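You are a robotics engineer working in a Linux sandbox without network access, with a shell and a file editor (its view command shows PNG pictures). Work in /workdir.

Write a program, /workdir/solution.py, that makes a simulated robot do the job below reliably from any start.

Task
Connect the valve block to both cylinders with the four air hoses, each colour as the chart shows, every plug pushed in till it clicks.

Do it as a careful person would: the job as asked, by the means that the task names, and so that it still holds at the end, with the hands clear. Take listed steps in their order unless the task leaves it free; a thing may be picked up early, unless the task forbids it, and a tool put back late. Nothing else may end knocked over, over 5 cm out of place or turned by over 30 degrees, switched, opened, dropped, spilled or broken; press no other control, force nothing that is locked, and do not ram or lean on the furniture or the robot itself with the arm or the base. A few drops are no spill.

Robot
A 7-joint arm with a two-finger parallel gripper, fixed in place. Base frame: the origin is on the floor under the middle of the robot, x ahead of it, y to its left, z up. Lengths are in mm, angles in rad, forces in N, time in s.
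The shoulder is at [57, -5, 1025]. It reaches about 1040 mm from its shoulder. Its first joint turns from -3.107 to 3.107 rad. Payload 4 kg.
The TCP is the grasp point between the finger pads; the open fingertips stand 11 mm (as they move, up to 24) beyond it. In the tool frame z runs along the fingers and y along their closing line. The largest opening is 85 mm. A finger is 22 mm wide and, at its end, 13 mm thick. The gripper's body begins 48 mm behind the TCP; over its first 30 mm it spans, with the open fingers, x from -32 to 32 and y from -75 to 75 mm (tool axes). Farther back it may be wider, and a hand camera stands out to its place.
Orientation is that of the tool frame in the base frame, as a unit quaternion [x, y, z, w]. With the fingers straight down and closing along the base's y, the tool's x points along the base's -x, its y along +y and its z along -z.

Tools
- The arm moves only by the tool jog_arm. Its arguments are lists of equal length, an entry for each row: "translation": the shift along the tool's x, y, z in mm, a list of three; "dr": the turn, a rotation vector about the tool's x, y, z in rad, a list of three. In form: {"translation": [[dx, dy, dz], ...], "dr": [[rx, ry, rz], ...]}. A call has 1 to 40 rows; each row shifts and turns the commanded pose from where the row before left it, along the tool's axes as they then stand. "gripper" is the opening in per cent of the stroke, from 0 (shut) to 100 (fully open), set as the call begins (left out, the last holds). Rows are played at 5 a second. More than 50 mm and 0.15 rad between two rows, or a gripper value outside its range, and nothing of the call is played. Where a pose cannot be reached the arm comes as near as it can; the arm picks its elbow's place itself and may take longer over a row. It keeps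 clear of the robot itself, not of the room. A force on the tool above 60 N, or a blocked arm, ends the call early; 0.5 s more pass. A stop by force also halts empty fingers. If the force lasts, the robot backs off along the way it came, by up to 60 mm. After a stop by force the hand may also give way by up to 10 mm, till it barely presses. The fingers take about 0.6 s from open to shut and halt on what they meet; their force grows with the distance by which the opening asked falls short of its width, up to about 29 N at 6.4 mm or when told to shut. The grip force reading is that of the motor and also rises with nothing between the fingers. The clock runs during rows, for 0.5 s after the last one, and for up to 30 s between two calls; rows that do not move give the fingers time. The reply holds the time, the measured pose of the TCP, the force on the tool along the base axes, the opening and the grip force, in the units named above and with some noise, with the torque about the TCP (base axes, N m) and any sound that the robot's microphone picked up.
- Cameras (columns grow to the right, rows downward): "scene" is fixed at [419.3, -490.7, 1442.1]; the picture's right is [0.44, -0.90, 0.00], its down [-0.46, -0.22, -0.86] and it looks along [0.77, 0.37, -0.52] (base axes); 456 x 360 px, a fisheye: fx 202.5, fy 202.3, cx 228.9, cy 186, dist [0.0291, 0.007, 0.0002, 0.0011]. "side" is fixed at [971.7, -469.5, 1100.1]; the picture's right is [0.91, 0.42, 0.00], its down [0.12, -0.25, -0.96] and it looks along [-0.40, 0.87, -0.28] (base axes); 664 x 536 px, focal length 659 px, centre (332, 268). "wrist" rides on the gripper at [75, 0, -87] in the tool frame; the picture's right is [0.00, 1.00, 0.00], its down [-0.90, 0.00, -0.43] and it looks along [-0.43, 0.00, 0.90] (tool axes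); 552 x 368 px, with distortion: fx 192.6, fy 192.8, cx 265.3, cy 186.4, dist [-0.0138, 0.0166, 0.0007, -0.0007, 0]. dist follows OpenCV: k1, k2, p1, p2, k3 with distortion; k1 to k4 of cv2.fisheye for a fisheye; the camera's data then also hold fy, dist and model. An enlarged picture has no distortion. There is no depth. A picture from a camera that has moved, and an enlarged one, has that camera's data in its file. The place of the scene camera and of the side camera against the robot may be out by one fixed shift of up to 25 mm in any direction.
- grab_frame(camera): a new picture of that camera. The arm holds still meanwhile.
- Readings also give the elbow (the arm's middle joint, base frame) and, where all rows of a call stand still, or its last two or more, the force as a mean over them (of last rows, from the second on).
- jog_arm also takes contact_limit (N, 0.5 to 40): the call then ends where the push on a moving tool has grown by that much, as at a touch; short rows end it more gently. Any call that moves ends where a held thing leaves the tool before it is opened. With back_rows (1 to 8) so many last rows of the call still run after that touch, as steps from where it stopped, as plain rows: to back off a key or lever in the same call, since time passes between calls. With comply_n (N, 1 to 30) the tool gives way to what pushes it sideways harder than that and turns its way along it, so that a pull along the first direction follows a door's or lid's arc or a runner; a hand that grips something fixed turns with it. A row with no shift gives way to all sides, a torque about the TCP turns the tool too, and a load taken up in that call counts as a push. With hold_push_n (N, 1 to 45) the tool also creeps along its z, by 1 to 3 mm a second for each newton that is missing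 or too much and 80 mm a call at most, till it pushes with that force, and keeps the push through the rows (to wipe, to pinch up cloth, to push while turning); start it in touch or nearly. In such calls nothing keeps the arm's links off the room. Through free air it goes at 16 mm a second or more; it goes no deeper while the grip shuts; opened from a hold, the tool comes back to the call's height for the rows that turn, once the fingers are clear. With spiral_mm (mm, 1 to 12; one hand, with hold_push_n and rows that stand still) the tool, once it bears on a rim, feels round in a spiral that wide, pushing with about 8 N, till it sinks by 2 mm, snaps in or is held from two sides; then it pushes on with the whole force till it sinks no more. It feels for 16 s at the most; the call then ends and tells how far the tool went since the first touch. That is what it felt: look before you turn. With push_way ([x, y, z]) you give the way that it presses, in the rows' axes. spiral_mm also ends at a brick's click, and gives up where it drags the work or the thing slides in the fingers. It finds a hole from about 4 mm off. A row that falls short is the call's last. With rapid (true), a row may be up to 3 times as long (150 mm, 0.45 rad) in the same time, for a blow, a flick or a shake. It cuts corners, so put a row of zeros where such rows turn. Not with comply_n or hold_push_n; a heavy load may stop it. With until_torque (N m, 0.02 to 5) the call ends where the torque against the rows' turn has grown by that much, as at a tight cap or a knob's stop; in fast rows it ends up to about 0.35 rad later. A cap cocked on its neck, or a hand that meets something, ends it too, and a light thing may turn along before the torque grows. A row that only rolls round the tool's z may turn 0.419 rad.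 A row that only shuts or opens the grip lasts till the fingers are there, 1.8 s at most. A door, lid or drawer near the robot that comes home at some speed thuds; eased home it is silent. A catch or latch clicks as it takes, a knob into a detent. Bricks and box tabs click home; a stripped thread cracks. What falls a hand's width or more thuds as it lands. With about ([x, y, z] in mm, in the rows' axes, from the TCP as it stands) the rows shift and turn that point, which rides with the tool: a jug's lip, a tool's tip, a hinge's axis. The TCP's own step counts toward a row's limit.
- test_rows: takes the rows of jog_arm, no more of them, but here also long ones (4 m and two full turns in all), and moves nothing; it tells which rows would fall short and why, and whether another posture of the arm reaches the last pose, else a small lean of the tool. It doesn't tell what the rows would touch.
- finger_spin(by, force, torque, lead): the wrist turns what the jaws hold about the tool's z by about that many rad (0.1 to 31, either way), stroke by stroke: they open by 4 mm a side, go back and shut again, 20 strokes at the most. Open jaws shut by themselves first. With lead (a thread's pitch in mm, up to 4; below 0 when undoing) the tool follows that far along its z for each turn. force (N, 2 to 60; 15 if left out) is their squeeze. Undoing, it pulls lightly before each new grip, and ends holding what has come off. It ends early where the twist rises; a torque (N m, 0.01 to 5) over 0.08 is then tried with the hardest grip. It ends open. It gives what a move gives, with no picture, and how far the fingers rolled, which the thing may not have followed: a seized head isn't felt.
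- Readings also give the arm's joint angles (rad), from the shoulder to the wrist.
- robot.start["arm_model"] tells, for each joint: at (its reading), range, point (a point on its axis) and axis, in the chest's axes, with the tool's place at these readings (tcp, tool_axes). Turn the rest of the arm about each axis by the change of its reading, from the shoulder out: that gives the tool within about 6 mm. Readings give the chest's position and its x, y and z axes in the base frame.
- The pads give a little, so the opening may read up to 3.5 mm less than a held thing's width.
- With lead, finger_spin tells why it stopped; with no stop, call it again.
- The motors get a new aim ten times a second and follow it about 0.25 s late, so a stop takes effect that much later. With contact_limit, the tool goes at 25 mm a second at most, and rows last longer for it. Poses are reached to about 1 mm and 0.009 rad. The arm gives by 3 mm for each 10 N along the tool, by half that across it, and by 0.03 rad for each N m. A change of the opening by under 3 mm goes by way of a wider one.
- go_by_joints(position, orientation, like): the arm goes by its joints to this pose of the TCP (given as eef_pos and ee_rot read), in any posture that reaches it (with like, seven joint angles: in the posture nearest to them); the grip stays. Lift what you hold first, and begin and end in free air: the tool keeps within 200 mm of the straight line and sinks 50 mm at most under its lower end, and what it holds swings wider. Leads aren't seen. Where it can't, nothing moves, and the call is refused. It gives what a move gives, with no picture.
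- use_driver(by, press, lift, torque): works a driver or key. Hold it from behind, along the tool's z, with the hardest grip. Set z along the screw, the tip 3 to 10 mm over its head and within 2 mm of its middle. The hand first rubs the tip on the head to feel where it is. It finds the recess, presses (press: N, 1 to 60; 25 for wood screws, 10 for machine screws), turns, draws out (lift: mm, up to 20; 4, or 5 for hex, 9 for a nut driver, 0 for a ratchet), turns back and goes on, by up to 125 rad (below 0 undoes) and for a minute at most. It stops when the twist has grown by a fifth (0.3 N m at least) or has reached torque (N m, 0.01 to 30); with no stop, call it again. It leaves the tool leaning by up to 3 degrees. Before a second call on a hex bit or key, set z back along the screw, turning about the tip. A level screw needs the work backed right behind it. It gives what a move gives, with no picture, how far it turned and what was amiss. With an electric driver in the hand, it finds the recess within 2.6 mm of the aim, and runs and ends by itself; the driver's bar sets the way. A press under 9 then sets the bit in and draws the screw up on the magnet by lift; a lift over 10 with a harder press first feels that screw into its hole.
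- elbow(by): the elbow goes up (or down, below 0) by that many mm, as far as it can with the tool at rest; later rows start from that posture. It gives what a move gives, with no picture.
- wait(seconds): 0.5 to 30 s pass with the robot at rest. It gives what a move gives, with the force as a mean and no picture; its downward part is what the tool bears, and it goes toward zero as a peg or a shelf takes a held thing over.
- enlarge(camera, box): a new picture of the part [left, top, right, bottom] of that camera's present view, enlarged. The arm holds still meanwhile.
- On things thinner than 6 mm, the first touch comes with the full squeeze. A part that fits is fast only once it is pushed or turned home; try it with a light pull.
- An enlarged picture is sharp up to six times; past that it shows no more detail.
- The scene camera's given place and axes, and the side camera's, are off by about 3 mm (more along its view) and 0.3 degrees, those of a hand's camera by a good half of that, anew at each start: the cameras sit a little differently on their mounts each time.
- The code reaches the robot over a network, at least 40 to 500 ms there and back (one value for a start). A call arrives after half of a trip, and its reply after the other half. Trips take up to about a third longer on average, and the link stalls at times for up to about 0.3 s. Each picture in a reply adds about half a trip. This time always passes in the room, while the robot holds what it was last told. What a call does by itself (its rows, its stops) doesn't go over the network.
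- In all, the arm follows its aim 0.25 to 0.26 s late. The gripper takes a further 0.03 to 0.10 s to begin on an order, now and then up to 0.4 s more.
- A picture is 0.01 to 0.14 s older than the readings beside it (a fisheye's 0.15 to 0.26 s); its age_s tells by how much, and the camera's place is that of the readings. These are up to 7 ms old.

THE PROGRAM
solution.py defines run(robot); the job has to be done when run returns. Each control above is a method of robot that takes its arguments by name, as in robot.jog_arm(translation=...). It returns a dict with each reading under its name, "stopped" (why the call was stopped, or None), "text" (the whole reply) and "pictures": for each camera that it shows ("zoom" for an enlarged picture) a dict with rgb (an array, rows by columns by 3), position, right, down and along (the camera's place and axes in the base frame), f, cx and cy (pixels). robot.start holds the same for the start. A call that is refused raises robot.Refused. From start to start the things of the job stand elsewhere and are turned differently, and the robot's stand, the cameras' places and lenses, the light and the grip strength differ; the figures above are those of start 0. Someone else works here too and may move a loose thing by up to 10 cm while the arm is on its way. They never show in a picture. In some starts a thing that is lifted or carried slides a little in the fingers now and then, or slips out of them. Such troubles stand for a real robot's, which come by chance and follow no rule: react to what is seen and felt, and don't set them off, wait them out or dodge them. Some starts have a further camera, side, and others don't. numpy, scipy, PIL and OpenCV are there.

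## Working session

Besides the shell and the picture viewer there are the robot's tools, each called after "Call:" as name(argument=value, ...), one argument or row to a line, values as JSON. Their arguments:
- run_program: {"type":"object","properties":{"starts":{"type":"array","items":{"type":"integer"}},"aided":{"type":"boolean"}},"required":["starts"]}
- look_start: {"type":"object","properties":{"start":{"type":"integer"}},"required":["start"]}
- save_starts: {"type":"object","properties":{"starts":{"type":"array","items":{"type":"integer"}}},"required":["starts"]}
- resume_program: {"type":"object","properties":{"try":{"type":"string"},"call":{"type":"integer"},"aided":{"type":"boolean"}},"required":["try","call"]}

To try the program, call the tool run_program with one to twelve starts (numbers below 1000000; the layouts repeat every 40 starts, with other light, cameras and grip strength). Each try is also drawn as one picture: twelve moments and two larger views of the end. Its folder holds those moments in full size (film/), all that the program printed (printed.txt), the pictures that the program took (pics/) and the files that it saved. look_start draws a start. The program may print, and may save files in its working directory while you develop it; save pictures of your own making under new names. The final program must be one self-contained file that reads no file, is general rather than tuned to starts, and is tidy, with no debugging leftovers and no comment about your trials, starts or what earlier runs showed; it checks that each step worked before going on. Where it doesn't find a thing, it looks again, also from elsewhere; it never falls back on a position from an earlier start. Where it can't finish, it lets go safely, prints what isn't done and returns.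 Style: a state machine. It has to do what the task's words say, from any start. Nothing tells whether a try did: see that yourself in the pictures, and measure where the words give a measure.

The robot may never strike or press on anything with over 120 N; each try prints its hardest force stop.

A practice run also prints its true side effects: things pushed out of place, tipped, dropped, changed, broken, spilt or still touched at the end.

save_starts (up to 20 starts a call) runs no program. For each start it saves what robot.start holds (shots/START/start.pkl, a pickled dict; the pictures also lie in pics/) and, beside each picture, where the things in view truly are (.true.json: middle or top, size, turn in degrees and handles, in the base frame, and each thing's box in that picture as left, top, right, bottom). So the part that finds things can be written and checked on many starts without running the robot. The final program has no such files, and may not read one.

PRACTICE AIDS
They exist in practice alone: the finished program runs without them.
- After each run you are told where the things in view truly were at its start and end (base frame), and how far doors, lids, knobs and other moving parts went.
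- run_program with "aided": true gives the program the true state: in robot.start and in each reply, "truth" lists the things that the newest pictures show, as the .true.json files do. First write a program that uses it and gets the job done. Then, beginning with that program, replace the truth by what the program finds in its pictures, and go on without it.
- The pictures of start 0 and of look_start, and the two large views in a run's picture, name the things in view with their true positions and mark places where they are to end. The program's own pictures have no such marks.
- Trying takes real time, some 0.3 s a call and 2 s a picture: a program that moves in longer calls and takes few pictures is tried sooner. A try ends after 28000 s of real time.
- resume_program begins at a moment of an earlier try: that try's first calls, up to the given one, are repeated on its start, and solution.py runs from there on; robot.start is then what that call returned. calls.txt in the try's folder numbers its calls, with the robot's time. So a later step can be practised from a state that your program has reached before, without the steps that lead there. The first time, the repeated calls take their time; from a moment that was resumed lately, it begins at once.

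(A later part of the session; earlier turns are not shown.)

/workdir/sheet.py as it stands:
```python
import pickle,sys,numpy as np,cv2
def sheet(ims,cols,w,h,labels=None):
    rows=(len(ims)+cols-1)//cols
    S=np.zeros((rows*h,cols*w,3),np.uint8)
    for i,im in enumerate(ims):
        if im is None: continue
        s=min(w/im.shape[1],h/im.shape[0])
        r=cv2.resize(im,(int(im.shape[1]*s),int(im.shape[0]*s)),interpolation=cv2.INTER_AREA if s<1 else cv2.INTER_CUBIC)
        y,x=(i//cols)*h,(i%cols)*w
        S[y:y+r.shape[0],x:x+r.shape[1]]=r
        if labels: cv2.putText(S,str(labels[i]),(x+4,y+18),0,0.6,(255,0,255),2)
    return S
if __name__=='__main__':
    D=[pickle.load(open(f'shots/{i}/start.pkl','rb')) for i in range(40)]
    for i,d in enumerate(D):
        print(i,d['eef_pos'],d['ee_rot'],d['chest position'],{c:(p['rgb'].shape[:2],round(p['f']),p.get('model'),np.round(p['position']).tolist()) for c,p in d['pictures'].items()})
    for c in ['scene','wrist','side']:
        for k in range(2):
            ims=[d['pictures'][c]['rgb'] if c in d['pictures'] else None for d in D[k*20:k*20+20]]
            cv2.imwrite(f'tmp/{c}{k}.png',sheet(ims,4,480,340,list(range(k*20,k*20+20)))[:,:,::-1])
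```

```bash
cd /workdir && cat build.sh && wc -l src/*.py && cat src/a_head.py
```

```text
#!/bin/bash
# build.sh [extra file]: dev build of solution.py
cd /workdir; cat src/[a-z]_*.py src/dev.py $1 > solution.py; python3 -c "import ast;ast.parse(open('solution.py').read())"
  230 src/a_head.py
  203 src/b_plug.py
  217 src/c_arm.py
  175 src/d_plan.py
   29 src/dev.py
  412 src/e_job.py
 1266 total
"""Connect a valve block to two air cylinders with four coloured hoses, as a chart shows.

Everything is found with the hand camera. Lengths are in mm, angles in rad, forces in N.
The three blocks stand in a row, the rail. Rail coordinates are (u, w, h): u into the
ports, w to the left along the row, h above the table.
"""
import copy
import enum
import itertools
from collections import Counter
from dataclasses import dataclass, field

import cv2
import numpy as np
from scipy import ndimage
from scipy.optimize import least_squares
from scipy.spatial import cKDTree
from scipy.spatial.transform import Rotation

UP = np.array([0.0, 0.0, 1.0])
COLOURS = ("yellow", "red", "green", "blue")

# The arm and its hand.
FINGERS_DOWN = Rotation.from_quat([0, 1, 0, 0])
FULL_GAP = 85.0
REACH_MARGIN = 14.0
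ROLL_LIMIT = np.pi + 0.8

# The rail: ports from left to right, as they also stand on the chart.
PORT_NAMES = ("GRIPPER OPEN", "GRIPPER SHUT", "VALVE 1", "VALVE 2", "VALVE 3", "VALVE 4",
              "STAGE UP", "STAGE DOWN")
PORT_W = np.array([218.0, 162.0, 69.0, 23.0, -23.0, -69.0, -162.0, -218.0])
PORT_H, BORE_RADIUS = 40.5, 4.2
BUTTON_U, BUTTON_H, BUTTON_PITCH = 31.0, 101.5, 46.0
# Its solid parts as boxes (lowest corner, highest corner): blocks, what stands on them, base plates, ports.
RAIL_BOXES = np.array([[[17, -97, 0], [67, 97, 77]], [[17, 140, 0], [67, 240, 77]], [[17, -240, 0], [67, -140, 77]],
                       [[21, -85, 77], [62, 85, 104]], [[31, 160, 77], [53, 220, 116]], [[16, -214, 77], [64, -166, 107]],
                       [[9, -260, 0], [75, 260, 7]]]
                      + [[[0, w - 10.5, PORT_H - 10.5], [17, w + 10.5, PORT_H + 10.5]] for w in PORT_W])


def wrap(angle):
    return (angle + np.pi) % (2 * np.pi) - np.pi


def unit(v):
    return v / np.linalg.norm(v, axis=-1, keepdims=True)


def level(heading):
    return np.array([np.cos(heading), np.sin(heading), 0.0])


def heading_of(v):
    return float(np.arctan2(v[1], v[0]))


# ---------------------------------------------------------------- pictures

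class Picture:
    """A picture with its camera model."""

    def __init__(self, data):
        self.rgb = data["rgb"]
        self.origin = np.array(data["position"], float)
        self.axes = Rotation.from_matrix(np.column_stack([data["right"], data["down"], data["along"]])).as_matrix()
        self.matrix = np.array([[data["f"], 0, data["cx"]], [0, data.get("fy", data["f"]), data["cy"]], [0, 0, 1.0]])
        self.dist = np.array(data.get("dist", np.zeros(5)), float)
        self.size = np.array(self.rgb.shape[1::-1])

    def placed(self, origin, axes):
        other = copy.copy(self)
        other.origin, other.axes = origin, axes
        return other

    def corrected(self, correction):
        """The picture with its camera shifted and turned along its own axes."""
        return self.placed(self.origin + self.axes @ correction[:3], self.axes @ cv2.Rodrigues(correction[3:])[0])

    def rays(self, pixels):
        pixels = np.asarray(pixels, float).reshape(-1, 1, 2)
        flat = cv2.undistortPointsIter(pixels, self.matrix, self.dist, None, None, (3, 20, 1e-6)).reshape(-1, 2)
        return unit(np.column_stack([flat, np.ones(len(flat))]) @ self.axes.T)

    def on_plane(self, pixels, z):
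        rays = self.rays(pixels)
        return self.origin + rays * ((z - self.origin[2]) / rays[:, 2:])

    def project(self, points):
        local = (np.asarray(points, float) - self.origin) @ self.axes
        depth = np.maximum(local[..., 2], 1e-3)
        x, y = np.clip(local[..., 0] / depth, -3, 3), np.clip(local[..., 1] / depth, -3, 3)
        k1, k2, p1, p2, k3 = self.dist
        r2 = x * x + y * y
        scale = 1 + r2 * (k1 + r2 * (k2 + r2 * k3))
        bent = np.stack([x * scale + 2 * p1 * x * y + p2 * (r2 + 2 * x * x),
                         y * scale + 2 * p2 * x * y + p1 * (r2 + 2 * y * y)], axis=-1)
        return bent * np.diag(self.matrix)[:2] + self.matrix[:2, 2]

    def holds(self, pixels, margin=0):
        return np.all((pixels >= margin) & (pixels <= self.size - 1 - margin), axis=-1)


def table_colour(rgb):
    """The colour of the largest light area, which is the table top."""
    pixels = rgb[::3, ::3].reshape(-1, 3).astype(float)
    bright = pixels.sum(1)
    light = pixels[bright >= np.percentile(bright, 60)]
    warmth = (light[:, 0] - light[:, 2]) / light.sum(1)
    low, high = np.percentile(warmth, [45, 90])
    return np.median(light[(warmth >= low) & (warmth <= high)], axis=0)


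def colour_scores(rgb, table):
    """For each hose colour a picture that is 0 on the table and about 1 on that colour."""
    r, g, b = np.moveaxis(rgb.astype(np.float32) / table.astype(np.float32), -1, 0)
    top = np.maximum(np.maximum(r, g), b) + 0.08
    return {"red": (r - g - 2 * np.maximum(g - b - 0.03, 0)) / top / 0.53,
            "green": (g - r - 2 * np.maximum(b - 0.85 * g, 0)) / top / 0.5,
            "blue": (b - np.maximum(r, g)) / top / 0.45,
            "yellow": (g - b - 2 * np.maximum(g - r, 0)) / top / 0.5}


def blobs(mask, weight=None):
    """Middles (column, row) and areas of the patches of a mask."""
    labels, count = ndimage.label(mask, np.ones((3, 3)))
    if not count:
        return np.zeros((0, 2)), np.zeros(0)
    index = np.arange(1, count + 1)
    middles = ndimage.center_of_mass(mask if weight is None else weight, labels, index)
    return np.array(middles)[:, ::-1], ndimage.sum(mask, labels, index)


def corners(box):
    return np.array(list(itertools.product(*np.transpose(box))), float)


class Rail:
    """The frame of the row of blocks."""

    def __init__(self, origin, heading):
        self.origin, self.heading = np.array(origin, float), heading
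        self.axes = Rotation.from_rotvec(heading * UP).as_matrix()
        self.table = self.origin[2]
        self.ports = self.world(np.column_stack([np.zeros(8), PORT_W, np.full(8, PORT_H)]))

    def world(self, points):
        return np.asarray(points, float) @ self.axes.T + self.origin

    def local(self, points):
        return (np.asarray(points, float) - self.origin) @ self.axes

    def silhouette(self, picture, boxes):
        """The part of a picture that these boxes cover."""
        mask = np.zeros(picture.rgb.shape[:2], np.uint8)
        for box in boxes:
            pieces = np.linspace(box[0, 1], box[1, 1], int((box[1, 1] - box[0, 1]) / 60) + 2)
            for w0, w1 in zip(pieces, pieces[1:]):
                points = self.world(corners([[box[0, 0], w0, box[0, 2]], [box[1, 0], w1, box[1, 2]]]))
                if np.all(unit(points - picture.origin) @ picture.axes[:, 2] > 0.35):
                    cv2.fillConvexPoly(mask, cv2.convexHull(picture.project(points).round().astype(np.int32)), 1)
        return mask > 0


def find_rail(picture):
    """The rail, from four orange buttons on dark coils with brass ports below; None if they don't show."""
    table = table_colour(picture.rgb)
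    r, g, b = np.moveaxis(picture.rgb / table, -1, 0)
    orange = (r - g) * (b > 0.5 * g) * (ndimage.median_filter(g, size=13) < 0.55)
    spots, areas = blobs(orange > 0.13, orange)
    rays = picture.rays(spots[np.argsort(-areas)[:40]]) if len(spots) >= 4 else np.zeros((0, 3))
    rays = rays[rays[:, 2] < -0.25]
    flat = rays[:, :2] / -rays[:, 2:]
    brass = ndimage.maximum_filter(colour_scores(picture.rgb, table)["yellow"], size=5) > 0.5
    best, most = None, 3
    for first, last in itertools.combinations(flat, 2):
        drop = 3 * BUTTON_PITCH / np.linalg.norm(last - first)
        row = first + np.outer([1 / 3, 2 / 3], last - first)
        if not 100 < drop < 550 or drop * np.linalg.norm(row[:, None] - flat, axis=2).min(1).max() > 3:
            continue
        middle = picture.origin + drop * np.append((first + last) / 2, -1)
        heading = heading_of(last - first) + np.pi / 2
        heading = wrap(heading + np.pi * (level(heading) @ middle < 0))
        rail = Rail(middle - BUTTON_U * level(heading) - BUTTON_H * UP, heading)
        pixels = picture.project(rail.ports + 6 * level(heading))
        count = sum(brass[int(v), int(u)] for u, v in pixels[picture.holds(pixels)])
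        if count > most:
            best, most = rail, count
    return best


def find_bores(picture, table, rail, search=12.0):
    """The middles of the ports' bores in a picture, by port index: dark discs in brass rings."""
    brass = np.clip(colour_scores(picture.rgb, table)["yellow"], 0, 0.7)
    pitch, size = 0.25, 7.5
    radius = np.hypot(*np.meshgrid(*[np.arange(-size, size + pitch, pitch)] * 2))
    template = np.clip(radius - BORE_RADIUS, -0.6, 0.6).astype(np.float32)
    steps = np.arange(-search - size, search + size + pitch, pitch)
    face = np.stack([np.zeros((len(steps),) * 2), *np.meshgrid(steps, steps)], axis=-1) @ rail.axes.T
    found = {}
    for index, port in enumerate(rail.ports):
        if not picture.holds(picture.project(port), 15):
            continue
        pixels = picture.project(port + face).astype(np.float32)
        match = cv2.matchTemplate(cv2.remap(brass, pixels, None, cv2.INTER_LINEAR), template, cv2.TM_CCOEFF_NORMED)
        if 0.8 < match.max() < 0.98:
            peak = np.array(ndimage.center_of_mass(np.maximum(match - match.max() + 0.05, 0)))
            h, w = peak * pitch - search
            found[index] = picture.project(port + rail.axes @ [0, w, h])
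            trace('bore', index, float(match.max()), w, h)  #DEV
    return found


def fit_rail(rail, sightings):
    """The rail and the camera's mounting error, from (picture, bores) pairs taken from different sides."""
    def model(x):
        return Rail(rail.origin + x[:3], rail.heading + x[3])

    def misses(x):
        ports, result = model(x).ports, []
        for picture, bores in sightings:
            for port, pixel in bores.items():
                scale = np.linalg.norm(ports[port] - picture.origin) / picture.matrix[0, 0]
                result.append(scale * (picture.corrected(x[4:]).project(ports[port]) - pixel))
        return np.ravel(result)

    doubt = np.array([2, 2, 2, 0.004, 0.004, 0.004])
    x = least_squares(lambda y: np.append(misses(y), 0.15 * y[4:] / doubt), np.zeros(10), loss="soft_l1", f_scale=0.3,
                      x_scale=[1, 1, 1, 0.005, 1, 1, 1, 0.005, 0.005, 0.005]).x
    return model(x), x[4:], float(np.median(np.abs(misses(x))))
```

```bash
cd /workdir && cat src/b_plug.py src/c_arm.py
```

```text
# ---------------------------------------------------------------- plugs

# A plug's axis points to its nipple and starts at the grasp point in the coloured sleeve.
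# Each part is given as (place along the axis, radius) pairs.
NIPPLE = ((18.0, 3.45), (30.5, 3.45), (31.8, 2.15))
SLEEVE = ((-7.2, 6.7), (-6.6, 7.3), (17.4, 7.3), (18.0, 6.7))
TAIL = ((-15.2, 3.5), (-7.2, 5.0))
STUB = ((-25.0, 3.6), (-14.2, 3.0))
PLUG_RADIUS, SLEEVE_FRONT, PLUG_TIP, PLUG_END = 7.5, 18.0, 32.0, -16.0


@dataclass
class Plug:
    colour: str
    place: np.ndarray
    axis: np.ndarray
    misfit: float = 0.0

    def at(self, along):
        return self.place + along * self.axis


def patch(along, across):
    return np.array(list(itertools.product(along, across)), float)


def spot_plugs(picture, scores, colour, z):
    """Plugs of a colour that lie at about height z: a thick sleeve, a bare nipple ahead, a hose behind."""
    own, brass = np.clip(scores[colour], 0, 1), np.clip(scores["yellow"] / 0.8, 0, 1)
    either = np.maximum(own, brass)
    depth = ndimage.distance_transform_edt(ndimage.median_filter(own, 3) > 0.4)
    pixels = np.argwhere(depth >= 2)[:, ::-1]
    if not len(pixels):
        return []
    places = picture.on_plane(pixels, z)
    scale = (places - picture.origin) @ picture.axes[:, 2] / picture.matrix[0, 0]
    places = places[(depth[pixels[:, 1], pixels[:, 0]] * scale > 4.5) & (scale > 0) & (scale < 3)]
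    places = places[np.unique(np.round(places[:, :2] / 2), axis=0, return_index=True)[1]][:1500]
    headings = np.linspace(-np.pi, np.pi, 48, endpoint=False)
    axes = np.array([level(heading) for heading in headings])
    sides = unit(np.cross(axes, (places - picture.origin)[:, None]))

    def mean(image, points):
        spots = places[:, None, None] + points[:, :1] * axes[:, None] + points[:, 1:] * sides[:, :, None]
        columns, rows = np.moveaxis(picture.project(spots), -1, 0)
        return ndimage.map_coordinates(image, [rows, columns], order=1)

    sleeve = mean(own, patch((-6, -1, 4, 9, 14), (-5, 0, 5))).mean(2)
    beside = mean(own, patch((-4, 4, 12), (-11, 11))).mean(2)
    shoulders = mean(own, patch((-15, 24, 29), (-7.5, 7.5))).mean(2)
    nipple = mean(brass, patch((23, 26, 29), (0,))).mean(2)
    beyond = mean(either, patch((39, 44), (-5, -2.5, 0, 2.5, 5))).mean(2)
    hose = mean(either, patch((-13, -19, -25), (-4, -2, 0, 2, 4))).reshape(len(places), len(axes), 3, 5).max(3).mean(2)
    tinted = mean(own, patch((23, 26, 29), (0,))).mean(2) * (colour != "yellow")
    misfit = 1.7 - sleeve + 0.5 * (beside + shoulders + beyond + tinted) - 0.4 * nipple - 0.3 * hose
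    plugs = []
    while misfit.size and misfit.min() < 0.62:
        k, turn = np.unravel_index(misfit.argmin(), misfit.shape)
        plugs.append(Plug(colour, places[k], axes[turn], float(misfit.min())))
        offsets = places[:, None] + 4.5 * axes - plugs[-1].at(4.5)
        along = np.clip(offsets @ axes[turn], -10, 10)
        misfit[np.linalg.norm(offsets - along[..., None] * axes[turn], axis=2) < 11] = np.inf
    return plugs


def frame_of(axis):
    side = unit(np.cross(UP, axis))
    return np.column_stack([axis, side, np.cross(axis, side)])


def plug_outline(picture, place, frame):
    """A plug's outline in the picture: its points in the plug's frame, their normals, and which are the sleeve's."""
    angles = np.linspace(0, 2 * np.pi, 40, endpoint=False)
    hulls = []
    for part in (SLEEVE, NIPPLE, TAIL, STUB):
        points = np.array([[s, r * np.cos(a), r * np.sin(a)] for s, r in part for a in angles])
        pixels = picture.project(place + points @ frame.T).astype(np.float32)
        order = cv2.convexHull(pixels, returnPoints=False).ravel()
        hulls.append((points[order], pixels[order]))
    outline = []
    for k, (points, _) in enumerate(hulls[:3]):
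        closed = np.vstack([points, points[:1]])
        walked = np.append(0, np.cumsum(np.linalg.norm(np.diff(closed, axis=0), axis=1)))
        steps = np.arange(0, walked[-1], (1.0, 0.5, 0.8)[k])
        even = np.column_stack([np.interp(steps, walked, closed[:, i]) for i in range(3)])
        pixels = picture.project(place + even @ frame.T)
        tangents = unit(np.roll(pixels, -1, axis=0) - np.roll(pixels, 1, axis=0))
        for point, pixel, (dx, dy) in zip(even, pixels, tangents):
            if all(cv2.pointPolygonTest(hull, tuple(pixel), True) < -1.5 for j, (_, hull) in enumerate(hulls) if j != k):
                outline.append([*point, dy, -dx, k == 0])
    outline = np.array(outline)
    return outline[:, :3], outline[:, 3:5], outline[:, 5] > 0


def sample(image, pixels):
    return cv2.remap(image, pixels.astype(np.float32), None, cv2.INTER_LINEAR)


def sharpest_edges(picture, pixels, normals, span):
    """Where the colour changes fastest within a span along each normal, and how much that is to be trusted."""
    offsets = np.arange(-span, span + 0.01, 0.25)
    colours = sample(cv2.GaussianBlur(picture.rgb.astype(np.float32), (0, 0), 0.9),
                     pixels[:, None] + offsets[:, None] * normals[:, None])
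    change = np.linalg.norm(np.gradient(colours, 0.25, axis=1), axis=2)
    peak = np.maximum(change - 0.7 * change.max(1, keepdims=True), 1e-9)
    inner = (change.argmax(1) > 0) & (change.argmax(1) < len(offsets) - 1)
    return pixels + (peak @ offsets / peak.sum(1))[:, None] * normals, inner * np.clip(change.max(1) / 15, 0, 1)


def fit_plug(picture, scores, guess, doubt):
    """Fit a plug's outline to the picture: a random search for the best contrast, then onto the edges.

    doubt is how far the guess may be off: along, sideways, upward, in heading and in slope.
    """
    start, doubt = frame_of(guess.axis), np.array(doubt)
    scale = (guess.place - picture.origin) @ picture.axes[:, 2] / picture.matrix[0, 0]
    own, brass = (np.clip((scores[colour] - 0.25) / 0.45, 0, 1) for colour in (guess.colour, "yellow"))

    def pose(x):
        return guess.place + x[..., :3] @ start.T, start @ Rotation.from_euler("ZY", x[..., 3:]).as_matrix()

    def pixels(x):
        place, frame = pose(x)
        return picture.project(place[..., None, :] + outline @ np.swapaxes(frame, -1, -2))

    def contrast(trials, reach):
        spots, across = pixels(trials), reach / scale * normals
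        blurred = (cv2.GaussianBlur(image, (0, 0), 0.5 * reach / scale) for image in (own, brass))
        return np.where(sleeve, *(sample(image, spots - across) - sample(image, spots + across) for image in blurred))

    random, results = np.random.default_rng(0), []
    for width, coarse in ((0.3, 1.0), (0.7, 1.8), (1.0, 3.0)):
        x, spread = np.zeros(5), np.diag(width * doubt) ** 2
        for reach in np.maximum(np.linspace(coarse, 0.4, 10), 0.8):
            outline, normals, sleeve = plug_outline(picture, *pose(x))
            trials = random.multivariate_normal(x, spread, 400)
            cost = 0.003 * np.sum((trials / doubt) ** 2, axis=1) - contrast(trials, reach).mean(1)
            best = trials[np.argsort(cost)[:30]]
            x, spread = best.mean(0), 2 * np.cov(best.T)
        results.append((cost.min() + 0.005 * np.sum((x / doubt) ** 2), x))
    x = min(results, key=lambda result: result[0])[1]
    for span in (0.9, 0.6):
        outline, normals, sleeve = plug_outline(picture, *pose(x))
        edges, trust = sharpest_edges(picture, pixels(x), normals, max(span / scale, 2))
        trust *= np.clip(contrast(x[None], 1.2)[0] / 0.6, 0, 1)
        x = least_squares(lambda y: np.append(scale * trust * np.sum((pixels(y) - edges) * normals, axis=1), 0.5 * y / doubt),
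                          x, loss="cauchy", f_scale=0.25, x_scale=doubt, max_nfev=25).x
    place, frame = pose(x)
    return Plug(guess.colour, place, frame[:, 0], float(1 - contrast(x[None], 1.2).mean()))


# ---------------------------------------------------------------- the chart and the hoses

def locate_chart(picture, scores):
    """The direction in which all four colours show close together."""
    near = [ndimage.gaussian_filter((score > 0.55).astype(float), 14) for score in scores.values()]
    return picture.rays(np.unravel_index(np.argmax(np.min(near, axis=0)), near[0].shape)[::-1])[0]


def read_wiring(picture, rail):
    """The two ports of each colour, from the chart's row of eight coloured dots; None if it doesn't show."""
    middle = picture.rgb[90:-90, 140:-140].reshape(-1, 3)
    scores = colour_scores(picture.rgb, np.median(middle[middle.sum(1) >= np.median(middle.sum(1))], axis=0))
    dots = []
    for index, colour in enumerate(COLOURS):
        depth = ndimage.gaussian_filter(ndimage.distance_transform_edt(scores[colour] > 0.45), 0.8)
        peaks = np.argwhere((depth == ndimage.maximum_filter(depth, 11)) & (depth > 2))
        peaks = peaks[np.argsort(-depth[tuple(peaks.T)])]
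        peaks = [p for k, p in enumerate(peaks) if not k or np.linalg.norm(peaks[:k] - p, axis=1).min() > 8]
        dots += [(column, row, depth[row, column], index) for row, column in peaks[:7]]
    dots = np.reshape(dots, (-1, 4))
    best, least = None, np.inf
    for first, last in itertools.combinations(dots, 2):
        length = np.linalg.norm(last[:2] - first[:2])
        if length < 100:
            continue
        way = (last[:2] - first[:2]) / length
        along, off = ((dots[:, :2] - first[:2]) @ [[way[0], -way[1]], [way[1], way[0]]]).T
        inside = (np.abs(off) < 0.012 * length) & (along > -1) & (along < length + 1)
        row, gaps = dots[inside], np.diff(np.sort(along[inside]))
        if sorted(row[:, 3]) == [0, 0, 1, 1, 2, 2, 3, 3] and gaps.max() < 3 * gaps.min() and off[inside].std() < least:
            best, least = row, off[inside].std()
    if best is None:
        return None
    rays = picture.rays(best[:, :2]) @ rail.axes
    order = best[np.argsort(-np.arctan2(rays[:, 1], rays[:, 0])), 3]
    wiring = {colour: tuple(np.flatnonzero(order == index).tolist()) for index, colour in enumerate(COLOURS)}
    return wiring if all(sum("VALVE" in PORT_NAMES[port] for port in ports) == 1 for ports in wiring.values()) else None


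def cuts(picture, scores, under, over, z):
    """At how many places one hose is cut in two by another that lies across it."""
    width = 4.5 * picture.matrix[0, 0] / np.linalg.norm(picture.on_plane(picture.size / 2, z) - picture.origin)
    own = ((scores[under] > 0.5) & (scores[under] > scores[over])).astype(np.uint8)
    for plug in spot_plugs(picture, scores, under, z + PLUG_RADIUS):
        cv2.line(own, *picture.project([plug.at(0), plug.at(-20)]).astype(int).tolist(), 1, int(2 * width))
    labels, _ = ndimage.label(own, np.ones((3, 3)))
    labels[np.bincount(labels.ravel())[labels] < width ** 2] = 0
    size = 2 * int(width) + 1
    highest = ndimage.maximum_filter(labels, size)
    lowest = ndimage.minimum_filter(np.where(labels, labels, labels.max() + 1), size)
    return ndimage.label((lowest < highest) & (scores[over] > 0.6))[1]

# ---------------------------------------------------------------- the arm

@dataclass
class Pose:
    """A pose of the hand: fingers down, camera behind the TCP as seen along the heading.

    The heading is not wrapped, so that it tells which way the wrist has to turn.
    lean is a level rotation vector that tips the whole hand.
    """
    place: np.ndarray
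    heading: float
    lean: np.ndarray = field(default_factory=lambda: np.zeros(3))

    @property
    def rotation(self):
        return Rotation.from_rotvec(self.lean) * Rotation.from_rotvec(self.heading * UP) * FINGERS_DOWN

    def shifted(self, by):
        return Pose(self.place + by, self.heading, self.lean)

    def at_height(self, z):
        return self.shifted((z - self.place[2]) * UP)

    def toward(self, other, part):
        return Pose(*(a + part * (b - a) for a, b in ((self.place, other.place), (self.heading, other.heading),
                                                      (self.lean, other.lean))))


def lean_toward(heading, angle):
    """The lean that makes the fingers point that far toward a heading."""
    return angle * np.cross(level(heading), UP)


def hand_points(gap):
    """Points on the outside of the fingers, the gripper's body and the camera, in the tool frame."""
    half = gap / 2
    rings = [(-11, 11, half + 13, 23), (-11, 11, half + 13, 8), (-12, 12, half + 15, -10), (-18, 18, half + 32, -25),
             (-20, 20, min(half + 50, 75), -40), (-32, 32, 72, -48), (-38, 38, 72, -78), (-45, 60, 45, -100),
             (55, 93, 22, -72), (55, 97, 22, -105)]
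    return np.array([[x, y, z] for x0, x1, y1, z in rings
                     for x in np.linspace(x0, x1, 2 + int((x1 - x0) / 15))
                     for y in np.linspace(-y1, y1, 2 + int(y1 / 7))])


def clearance(points, boxes):
    """The least distance of any of the points from the boxes; below zero inside."""
    outside = np.maximum(boxes[:, 0] - points[:, None], points[:, None] - boxes[:, 1])
    return float(np.min(np.linalg.norm(np.maximum(outside, 0), axis=2) + np.minimum(outside.max(2), 0)))


class Kinematics:
    """The arm's joints, to choose a posture with the elbow up and the wrist free to turn."""

    def __init__(self, start):
        model = start["arm_model"]
        chest, origin = np.array(start["chest axes"]), np.array(start["chest position"])
        self.zero, self.limit = np.array(model["at"]), np.array(model["range"])[:, 1]
        self.points, self.axes = np.array(model["point"]) @ chest + origin, unit(np.array(model["axis"]) @ chest)
        self.tcp, self.tool = np.array(model["tcp"]) @ chest + origin, (np.array(model["tool_axes"]) @ chest).T
        self.shoulder = np.append(self.points[0, :2], self.points[1, 2])
        self.hand_length = np.linalg.norm(self.tcp - self.points[5])
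        self.reach = sum(np.linalg.norm(self.points[i] - self.points[j]) for i, j in ((1, 3), (3, 5))) - REACH_MARGIN

    def forward(self, joints):
        turn, shift, points, axes = np.eye(3), np.zeros(3), [], []
        for point, axis, angle in zip(self.points, self.axes, joints - self.zero):
            points.append(turn @ point + shift)
            axes.append(turn @ axis)
            step = cv2.Rodrigues(axis * angle)[0]
            turn, shift = turn @ step, shift + turn @ (point - step @ point)
        return turn @ self.tcp + shift, turn @ self.tool, np.array(points), np.array(axes)

    def azimuth(self, place):
        return heading_of(place - self.shoulder)

    def roll(self, pose):
        """The angle of the last joint with the elbow straight up; the elbow can add ROLL_LIMIT - pi to it."""
        return pose.heading + np.pi - self.azimuth(pose.place)

    def posture(self, pose):
        joints = np.array([self.azimuth(pose.place), 0.7, 0, 1.6, 0, 0.85, self.roll(pose)])
        goal = pose.rotation.as_matrix()
        for _ in range(60):
            tcp, tool, points, axes = self.forward(joints)
            error = np.append((pose.place - tcp) / 300, cv2.Rodrigues(goal @ tool.T)[0])
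            jacobian = np.vstack([np.cross(axes, tcp - points).T / 300, axes.T])
            inverse = jacobian.T @ np.linalg.inv(jacobian @ jacobian.T + 1e-4 * np.eye(6))
            wish = -np.sign(joints) * np.maximum(np.abs(joints) - self.limit + 0.5, 0) * [1, 1, 1, 0, 1, 1, 1]
            wish[2] -= 0.15 * joints[2]
            step = inverse @ (error - jacobian @ wish) + wish
            joints += step * min(1, 0.4 / max(np.abs(step).max(), 1e-9))
        return joints

    def stretch(self, pose):
        """How far the wrist would be beyond its reach."""
        wrist = pose.place - self.hand_length * pose.rotation.apply(UP)
        return np.linalg.norm(wrist - self.shoulder) - self.reach

    def within_reach(self, pose):
        """The pose, leaned outward as far as is needed to reach it."""
        for angle in np.arange(0, 0.7, 0.02):
            leaned = Pose(pose.place, pose.heading, pose.lean + lean_toward(self.azimuth(pose.place), angle))
            if self.stretch(leaned) <= 0:
                break
        return leaned


class Arm:
    """Moves the hand through poses, keeps track of the commanded one and takes pictures."""

    def __init__(self, robot):
        self.robot, self.reply = robot, robot.start
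        self.kinematics = Kinematics(robot.start)
        self.adopt_reading()
        self.wide = Picture(robot.start["pictures"]["wrist"])
        self.camera_place, self.camera_axes = (self.wide.origin - self.tcp) @ self.tool, self.tool.T @ self.wide.axes
        self.correction = np.zeros(6)

    @property
    def tcp(self):
        return np.array(self.reply["eef_pos"])

    @property
    def tool(self):
        return Rotation.from_quat(self.reply["ee_rot"]).as_matrix()

    @property
    def gap(self):
        return self.reply["finger_gap"]

    @property
    def force(self):
        return np.array(self.reply.get("mean force", self.reply["force"]))

    def adopt_reading(self):
        """Take the measured pose as the commanded one, with the heading that the wrist stands at."""
        turn = Rotation.from_quat(self.reply["ee_rot"]) * FINGERS_DOWN.inv()
        z = turn.apply(UP)
        lean = np.cross(UP, z) / np.sinc(np.arccos(np.clip(z[2], -1, 1)) / np.pi)
        heading = (Rotation.from_rotvec(lean).inv() * turn).as_rotvec()[2]
        near = self.reply["joint angles"][6] - np.pi + self.kinematics.azimuth(self.tcp)
        self.pose = Pose(self.tcp, near + wrap(heading - near), lean)

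    def nearest_turn(self, pose, roll=0.0):
        """The same pose with the whole turn of the wrist that is nearest to a roll."""
        off = self.kinematics.roll(pose) - roll
        return Pose(pose.place, pose.heading + wrap(off) - off, pose.lean)

    def move(self, *poses, step=45.0, turn=0.14, rest=0, **options):
        """Go through the poses in straight lines; tells whether the last one was reached."""
        path = [self.pose]
        for pose in poses:
            last = path[-1]
            angle = abs(pose.heading - last.heading) + np.linalg.norm(pose.lean - last.lean)
            count = int(np.ceil(max(np.linalg.norm(pose.place - last.place) / step, angle / turn, 1)))
            path += [last.toward(pose, (i + 1) / count) for i in range(count)]
        path += [path[-1]] * rest
        for first in range(0, len(path) - 1, 40):
            part = path[first:first + 41]
            back = [pose.rotation.inv() for pose in part]
            self.reply = self.robot.jog_arm(
                translation=[r.apply(b.place - a.place).tolist() for r, a, b in zip(back, part, part[1:])],
                dr=[(a * b.inv()).as_rotvec().tolist() for a, b in zip(back, back[1:])], **options)
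            self.pose = part[-1]
            trace("move", self.pose, options, self.reply)  #DEV
            if self.reply["stopped"] or "out of reach" in self.reply["text"]:
                self.adopt_reading()
                return False
        return True

    def settle(self, pose, tolerance=0.5):
        """Go to a pose and make up for what the hand falls short of it."""
        aim = pose
        for _ in range(4):
            if not self.move(aim, rest=2):
                return False
            miss = pose.place - self.tcp
            if np.linalg.norm(miss) < tolerance:
                break
            aim = aim.shifted(miss)
        return True

    def grip(self, gap):
        self.move(self.pose, rest=2, gripper=100 * gap / FULL_GAP)

    def jump(self, pose):
        """Go to a pose in free air, in a good posture."""
        try:
            self.reply = self.robot.go_by_joints(position=pose.place.tolist(), orientation=pose.rotation.as_quat().tolist(),
                                                 like=self.kinematics.posture(pose).tolist())
        except self.robot.Refused as why:
            trace("refused", pose, str(why))  #DEV
            return self.move(pose)
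        trace("jump", pose, {}, self.reply)  #DEV
        self.adopt_reading()
        if self.reply["stopped"]:
            return False
        self.pose = Pose(pose.place, self.pose.heading + wrap(pose.heading - self.pose.heading), pose.lean)
        return True

    def look(self, name=None):
        reply = self.robot.grab_frame(camera="wrist")
        picture = Picture(reply["pictures"]["wrist"]).corrected(self.correction)
        keep(name, picture, self, reply)  #DEV
        return picture

    def zoom(self, point, times, name=None):
        """An enlarged picture around a point."""
        view = self.wide.placed(self.tcp + self.tool @ self.camera_place, self.tool @ self.camera_axes)
        half = view.size / times / 2
        middle = np.clip(view.project(point), half, view.size - half)
        box = np.round(np.append(middle - half, middle + half)).astype(int).tolist()
        reply = self.robot.enlarge(camera="wrist", box=box)
        picture = Picture(reply["pictures"]["zoom"]).corrected(self.correction)
        keep(name, picture, self, reply)  #DEV
        return picture
```

```bash
cd /workdir && cat src/d_plan.py src/dev.py devlib.py pv.py
```

```text
# ---------------------------------------------------------------- planning

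HOLD_DEPTH = 17.0
FINGER_THICKNESS, FINGER_WIDTH = 13.0, 22.0
CHART_BOX = np.array([[150, -400, 0], [500, 400, 280]])
# The strip of table in front of the rail on which plugs are put down.
LANE_U, LANE_W = (-160.0, -50.0), 470.0


@dataclass
class Grasp:
    """A way to take a plug. Only a direct one, on the sleeve with the camera behind it, lets it be plugged in."""
    pose: Pose
    gap: float
    width: float
    direct: bool
    cost: float


class Bench:
    """What is known about the table: the rail, the seated plugs, and where loose hoses were last seen."""

    def __init__(self, rail, kinematics):
        self.rail, self.kinematics = rail, kinematics
        self.seated = {}
        self.points = {colour: np.zeros((0, 3)) for colour in COLOURS}
        self.plugs = {colour: [] for colour in COLOURS}

    def obstacles(self):
        plugs = [[[-36, PORT_W[port] - 8, PORT_H - 8], [0, PORT_W[port] + 8, PORT_H + 8]] for port in self.seated]
        return np.concatenate([RAIL_BOXES, np.reshape(plugs, (-1, 2, 3))])

    def room(self, pose, gap):
        """The distance between the hand and the nearest fixed thing."""
        points = self.rail.local(pose.place + pose.rotation.apply(hand_points(gap)))
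        return clearance(points, np.concatenate([self.obstacles(), [CHART_BOX]]))

    def loose_scores(self, picture, table):
        free = ~self.rail.silhouette(picture, self.obstacles())
        return {colour: score * free for colour, score in colour_scores(picture.rgb, table).items()}

    def update(self, picture, scores):
        """Replace what is known about the part of the table that the picture shows above the fingers."""
        rail = self.rail

        def shown(points, margin):
            u, w, _ = rail.local(points).T
            return picture.holds(picture.project(points), margin) & (u > -270) & (u < 150) & (np.abs(w) < 640)

        for colour in COLOURS:
            pixels = np.argwhere(ndimage.median_filter(scores[colour], 3) > 0.5)[:, ::-1]
            points = picture.on_plane(pixels, rail.table + 4) if len(pixels) else np.zeros((0, 3))
            points = np.unique(np.round(points[shown(points, 0)]), axis=0)
            self.points[colour] = np.vstack([self.points[colour][~shown(self.points[colour], 0)], points])
            fresh = [plug for plug in spot_plugs(picture, scores, colour, rail.table + PLUG_RADIUS) if shown(plug.place, 10)]
            old = [plug for plug in self.plugs[colour] if not shown(plug.place, 10)
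                   and all(np.linalg.norm(plug.place - other.place) > 15 for other in fresh)]
            self.plugs[colour] = sorted(fresh + old, key=lambda plug: plug.misfit)

    def forget(self, colour):
        self.points[colour], self.plugs[colour] = np.zeros((0, 3)), []

    def touching(self, one, other):
        """The places where two hoses come close."""
        if not len(self.points[one]) or not len(self.points[other]):
            return np.zeros((0, 3))
        return self.points[one][cKDTree(self.points[other]).query(self.points[one])[0] < 4]

    def clutter(self, plug):
        """Points of all that lies near a plug, but for the plug itself, and which of them are on other plugs."""
        points = np.vstack(list(self.points.values()))
        points = points[np.linalg.norm(points - plug.place, axis=1) < 260]
        points = points[~covered(points, plug, 2.5)]
        thick = np.zeros(len(points), bool)
        for other in itertools.chain(*self.plugs.values()):
            if np.linalg.norm(other.place - plug.place) > 10:
                thick |= covered(points, other, 1.0)
        return points, thick

    def holds_on(self, plug):
        """Places at which to take a plug, as (place, heading, width, cost): sleeve, nipple, or the hose behind."""
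        heading = heading_of(plug.axis)
        holds = [(plug.at(along), heading, 15.0, 0.03 * abs(along)) for along in (0, 3, -3, -6)]
        holds.append((plug.at(PLUG_TIP), heading, 7.0, 1.0))
        own, place, way = self.points[plug.colour], plug.at(PLUG_END) * [1, 1, 0], -level(heading)
        for step in range(8):
            ahead = own[np.linalg.norm(own * [1, 1, 0] - place - 7 * way, axis=1) < 5.5] * [1, 1, 0]
            if len(ahead) < 8:
                break
            way, place = unit(way + unit(ahead.mean(0) - place)), ahead.mean(0)
            if step % 2:
                holds.append((place + (self.rail.table + 2.3) * UP, heading_of(-way), 4.5, 1.1 + 0.05 * step))
        return holds

    def grasps(self, plug):
        """All ways to take a plug, the best first."""
        points, thick = self.clutter(plug)
        grasps = []
        for place, heading, width, cost in self.holds_on(plug):
            along, across, _ = ((points - place) @ frame_of(level(heading))).T
            beside = (np.abs(along) < FINGER_WIDTH / 2 + 1) & (np.abs(across) > width / 2 + 2)
            plays = []
            for side in (1, -1):
                free, free_of_plugs = (np.min(side * across[beside & kind & (side * across > 0)], initial=99) - width / 2
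                                       for kind in (True, thick))
                if free < FINGER_THICKNESS + 3:
                    cost += 2.0 if free_of_plugs > FINGER_THICKNESS + 3 else 6.0
                    free = free_of_plugs
                plays.append(np.clip((free - FINGER_THICKNESS) / 2, 2.0, 7.0))
            gap = width + sum(plays)
            middle = place + (plays[0] - plays[1]) / 2 * level(heading + np.pi / 2)
            middle[2] = max(middle[2] + HOLD_DEPTH, self.rail.table + 24.5) - 0.7 * (width < 15)
            for turn in (0, np.pi):
                pose = self.kinematics.within_reach(Pose(middle, heading + turn))
                lean = np.linalg.norm(pose.lean)
                direct = width == 15 and not turn and lean < 0.03
                pose = pose.shifted(-HOLD_DEPTH * (pose.rotation.apply(UP) + UP) + 12 * lean * UP)
                room = self.room(pose, gap)
                if room > 1.5:
                    grasps.append(Grasp(pose, gap, width, direct, cost + 0.6 * (not direct) + 0.1 * (turn > 0) + 2 * lean
                                        + 0.02 * (7 - min(plays)) + 0.15 * max(7 - room, 0)))
        return sorted(grasps, key=lambda grasp: grasp.cost)

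    def distance_to_clutter(self, places, but=None):
        points = np.vstack([[[0, 0, 0]]] + [points for colour, points in self.points.items() if colour != but])
        return cKDTree(points[:, :2]).query(np.asarray(places)[..., :2])[0]

    def free_place(self, plug, hand, tether):
        """The hand's pose that puts a held plug down nearby, where it can be taken directly.

        tether is the port that holds the hose's other end, if any.
        """
        rail, points = self.rail, self.clutter(plug)[0]
        along, across, _ = ((points - plug.place) @ frame_of(plug.axis)).T
        tree = cKDTree(np.vstack([[0, 0], points[(along > 0) | (along < -90) | (np.abs(across) > 6)][:, :2]]))
        options = []
        for du, dw, turn in itertools.product(range(-140, 141, 20), range(-200, 201, 20), (0, 0.5, -0.5, 1, -1, 1.5, -1.5)):
            place, heading = plug.place + rail.axes @ [du, dw, 0], heading_of(plug.axis) + turn
            u, w, _ = rail.local(place)
            if LANE_U[0] < u < LANE_U[1] + 50 * (abs(w) > 300) and abs(w) < LANE_W:
                near = tree.query([(place + s * level(heading))[:2] for s in (-10, 5, 25)])[0].min()
                slack = 370 - np.linalg.norm(place - rail.ports[tether]) if tether is not None else 0
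                options.append((np.hypot(du, dw) / 60 + abs(turn) + max(32 - near, 0) / 3 + max(-slack, 0) / 10, place, turn))
        for _, place, turn in sorted(options, key=lambda option: option[0]):
            place[2] = rail.table + PLUG_RADIUS
            again = Pose(place + HOLD_DEPTH * UP, heading_of(plug.axis) + turn)
            spin = Rotation.from_rotvec(turn * UP)
            pose = Pose(place + spin.apply(hand.place - plug.place), hand.heading + turn, spin.apply(hand.lean))
            if (self.kinematics.stretch(again) < -25 and self.kinematics.stretch(pose) < 0
                    and abs(self.kinematics.roll(pose)) < ROLL_LIMIT
                    and self.room(again, 30) > 14 and self.room(pose, 30) > 4):
                return pose
        return None

    def landing(self, colour, port, side, wiring):
        """Where the far plug is to lie while the near one goes into a port, as (cost, place)."""
        loops = [PORT_W[list(ports)] for ports in wiring.values() if all(p in self.seated for p in ports)]
        options = []
        for u, distance in itertools.product((-105, -85, -125), range(380, 259, -20)):
            w = PORT_W[port] + side * distance
            place = self.rail.world([u, w, PLUG_RADIUS])
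            hand = Pose(place + HOLD_DEPTH * UP, 0)
            cost = (380 - distance) / 250 + abs(u + 105) / 200 + max(75 - self.distance_to_clutter(place, colour), 0) / 15
            cost += 3 * any(loop.min() - 55 < w < loop.max() + 55 for loop in loops)
            cost += max(abs(w) - LANE_W + 20, 0) / 10 + max(self.kinematics.stretch(hand) + 40, 0) / 10
            options.append((cost, place))
        return min(options, key=lambda option: option[0])


def covered(points, plug, margin):
    """Which points of the table lie under a plug as seen from above."""
    along, across, _ = ((points - plug.place) @ frame_of(level(heading_of(plug.axis)))).T
    radius = np.where((along > -9 - 2 * margin) & (along < SLEEVE_FRONT + 2 * margin), PLUG_RADIUS, 4.5)
    return (along > PLUG_END - margin) & (along < PLUG_TIP + 2 * margin) & (np.abs(across) < radius + margin)
import pickle as _pk, time as _tm
_KEPT={}; _LOG=open('log.txt','w') if __name__!='offline' else None
def keep(name,picture,arm,reply):
    if name and _LOG:
        k='%03d_%s'%(len(_KEPT),name); _KEPT[k]=1
        d=dict(picture.__dict__,tcp=arm.tcp,tool=arm.tool,truth=reply.get('truth'),gap=arm.gap)
        _pk.dump((k,d),open('pics.pkl','ab')); trace('pic',k)
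def note(name,obj):
    if _LOG: _pk.dump((name,obj),open('notes.pkl','ab'))
_RAIL=[None]
def _f(v,n=1):
    if isinstance(v,np.ndarray): return '['+' '.join('%.*f'%(n,x) for x in v.ravel())+']'
    if isinstance(v,(float,np.floating)): return '%.2f'%v
    if type(v).__name__=='Pose':
        r=_RAIL[0]
        return 'P(%s %.0f l%.2f)'%(_f(r.local(v.place) if r else v.place),np.degrees(v.heading-(r.heading if r else 0)),np.linalg.norm(v.lean))
    if type(v).__name__=='Plug':
        r=_RAIL[0]
        return '%s(%s h%.0f s%.0f m%.2f)'%(v.colour,_f(r.local(v.place)),np.degrees(wrap(heading_of(v.axis)-r.heading)),np.degrees(np.arcsin(v.axis[2])),v.misfit)
    if isinstance(v,(list,tuple)): return '('+' '.join(_f(x) for x in v)+')'
    return str(v)
def trace(*a):
    if a[0] in('move','jump'):
        o=a[3]; ex=[l for l in o['text'].split('\n') if l.split(':')[0] not in ('t','eef_pos','ee_rot','force','moment','finger_gap','grasp_force','joint angles','elbow','chest position','chest axes',"joints allow a turn about the tool's z of",'mean force')]
        s='  %.0f %s %s %s err%s F%s gap %.1f q3 %.1f q7 %.2f %s'%(o['t'],a[0],_f(a[1]),a[2] or '',_f(np.array(o['eef_pos'])-a[1].place),_f(np.array(o.get('mean force',o['force']))@(_RAIL[0].axes if _RAIL[0] else np.eye(3))),o['finger_gap'],o['joint angles'][2],o['joint angles'][6],' | '.join(e[:150] for e in ex))
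    else: s=' '.join(_f(x) for x in a)
    if _LOG: _LOG.write(s+'\n'); _LOG.flush()
    else: print(s)
FIT=[0]
import pickle,glob,re
from sheet import sheet
def loadall(path):
    out=[]
    with open(path,'rb') as f:
        while True:
            try: out.append(pickle.load(f))
            except EOFError: return out
def load(G,parts=None):
    n=G['__name__']; G['__name__']='offline'
    import sys,types; sys.modules.setdefault('offline',types.ModuleType('offline'))
    for f in sorted(glob.glob('src/[a-z]_*.py'))+['src/dev.py']: exec(compile(open(f).read(),f,'exec'),G)
    G['__name__']=n
    def pics(run):
        P={}
        for k,d in loadall(rundir(run)+'/pics.pkl'):
            p=G['Picture'].__new__(G['Picture']); p.__dict__.update(d); P[k]=p
        return P
    G['pics']=pics; G['np'].set_printoptions(precision=2,suppress=True,linewidth=200)
def rundir(run): return run if '/' in str(run) else sorted(glob.glob('runs/%03d_*'%int(run)))[-1]
def notes(run): return loadall(rundir(run)+'/notes.pkl')
def view(ims,cols=3,w=552,h=368,labels=None,name='tmp/a.png'):
    import cv2; cv2.imwrite(name,sheet(ims,cols,w,h,labels)[:,:,::-1])
import sys
from devlib import *; load(globals())
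# pv.py regex cols w run...
ims=[];L=[]
for r in sys.argv[4:]:
    for k,p in pics('runs/'+r).items():
        if re.search(sys.argv[1],k): ims.append(p.rgb); L.append(r.split('start')[1]+' '+k)
w=int(sys.argv[3]); view(ims,int(sys.argv[2]),w,w*2//3,L); print(len(ims))
```

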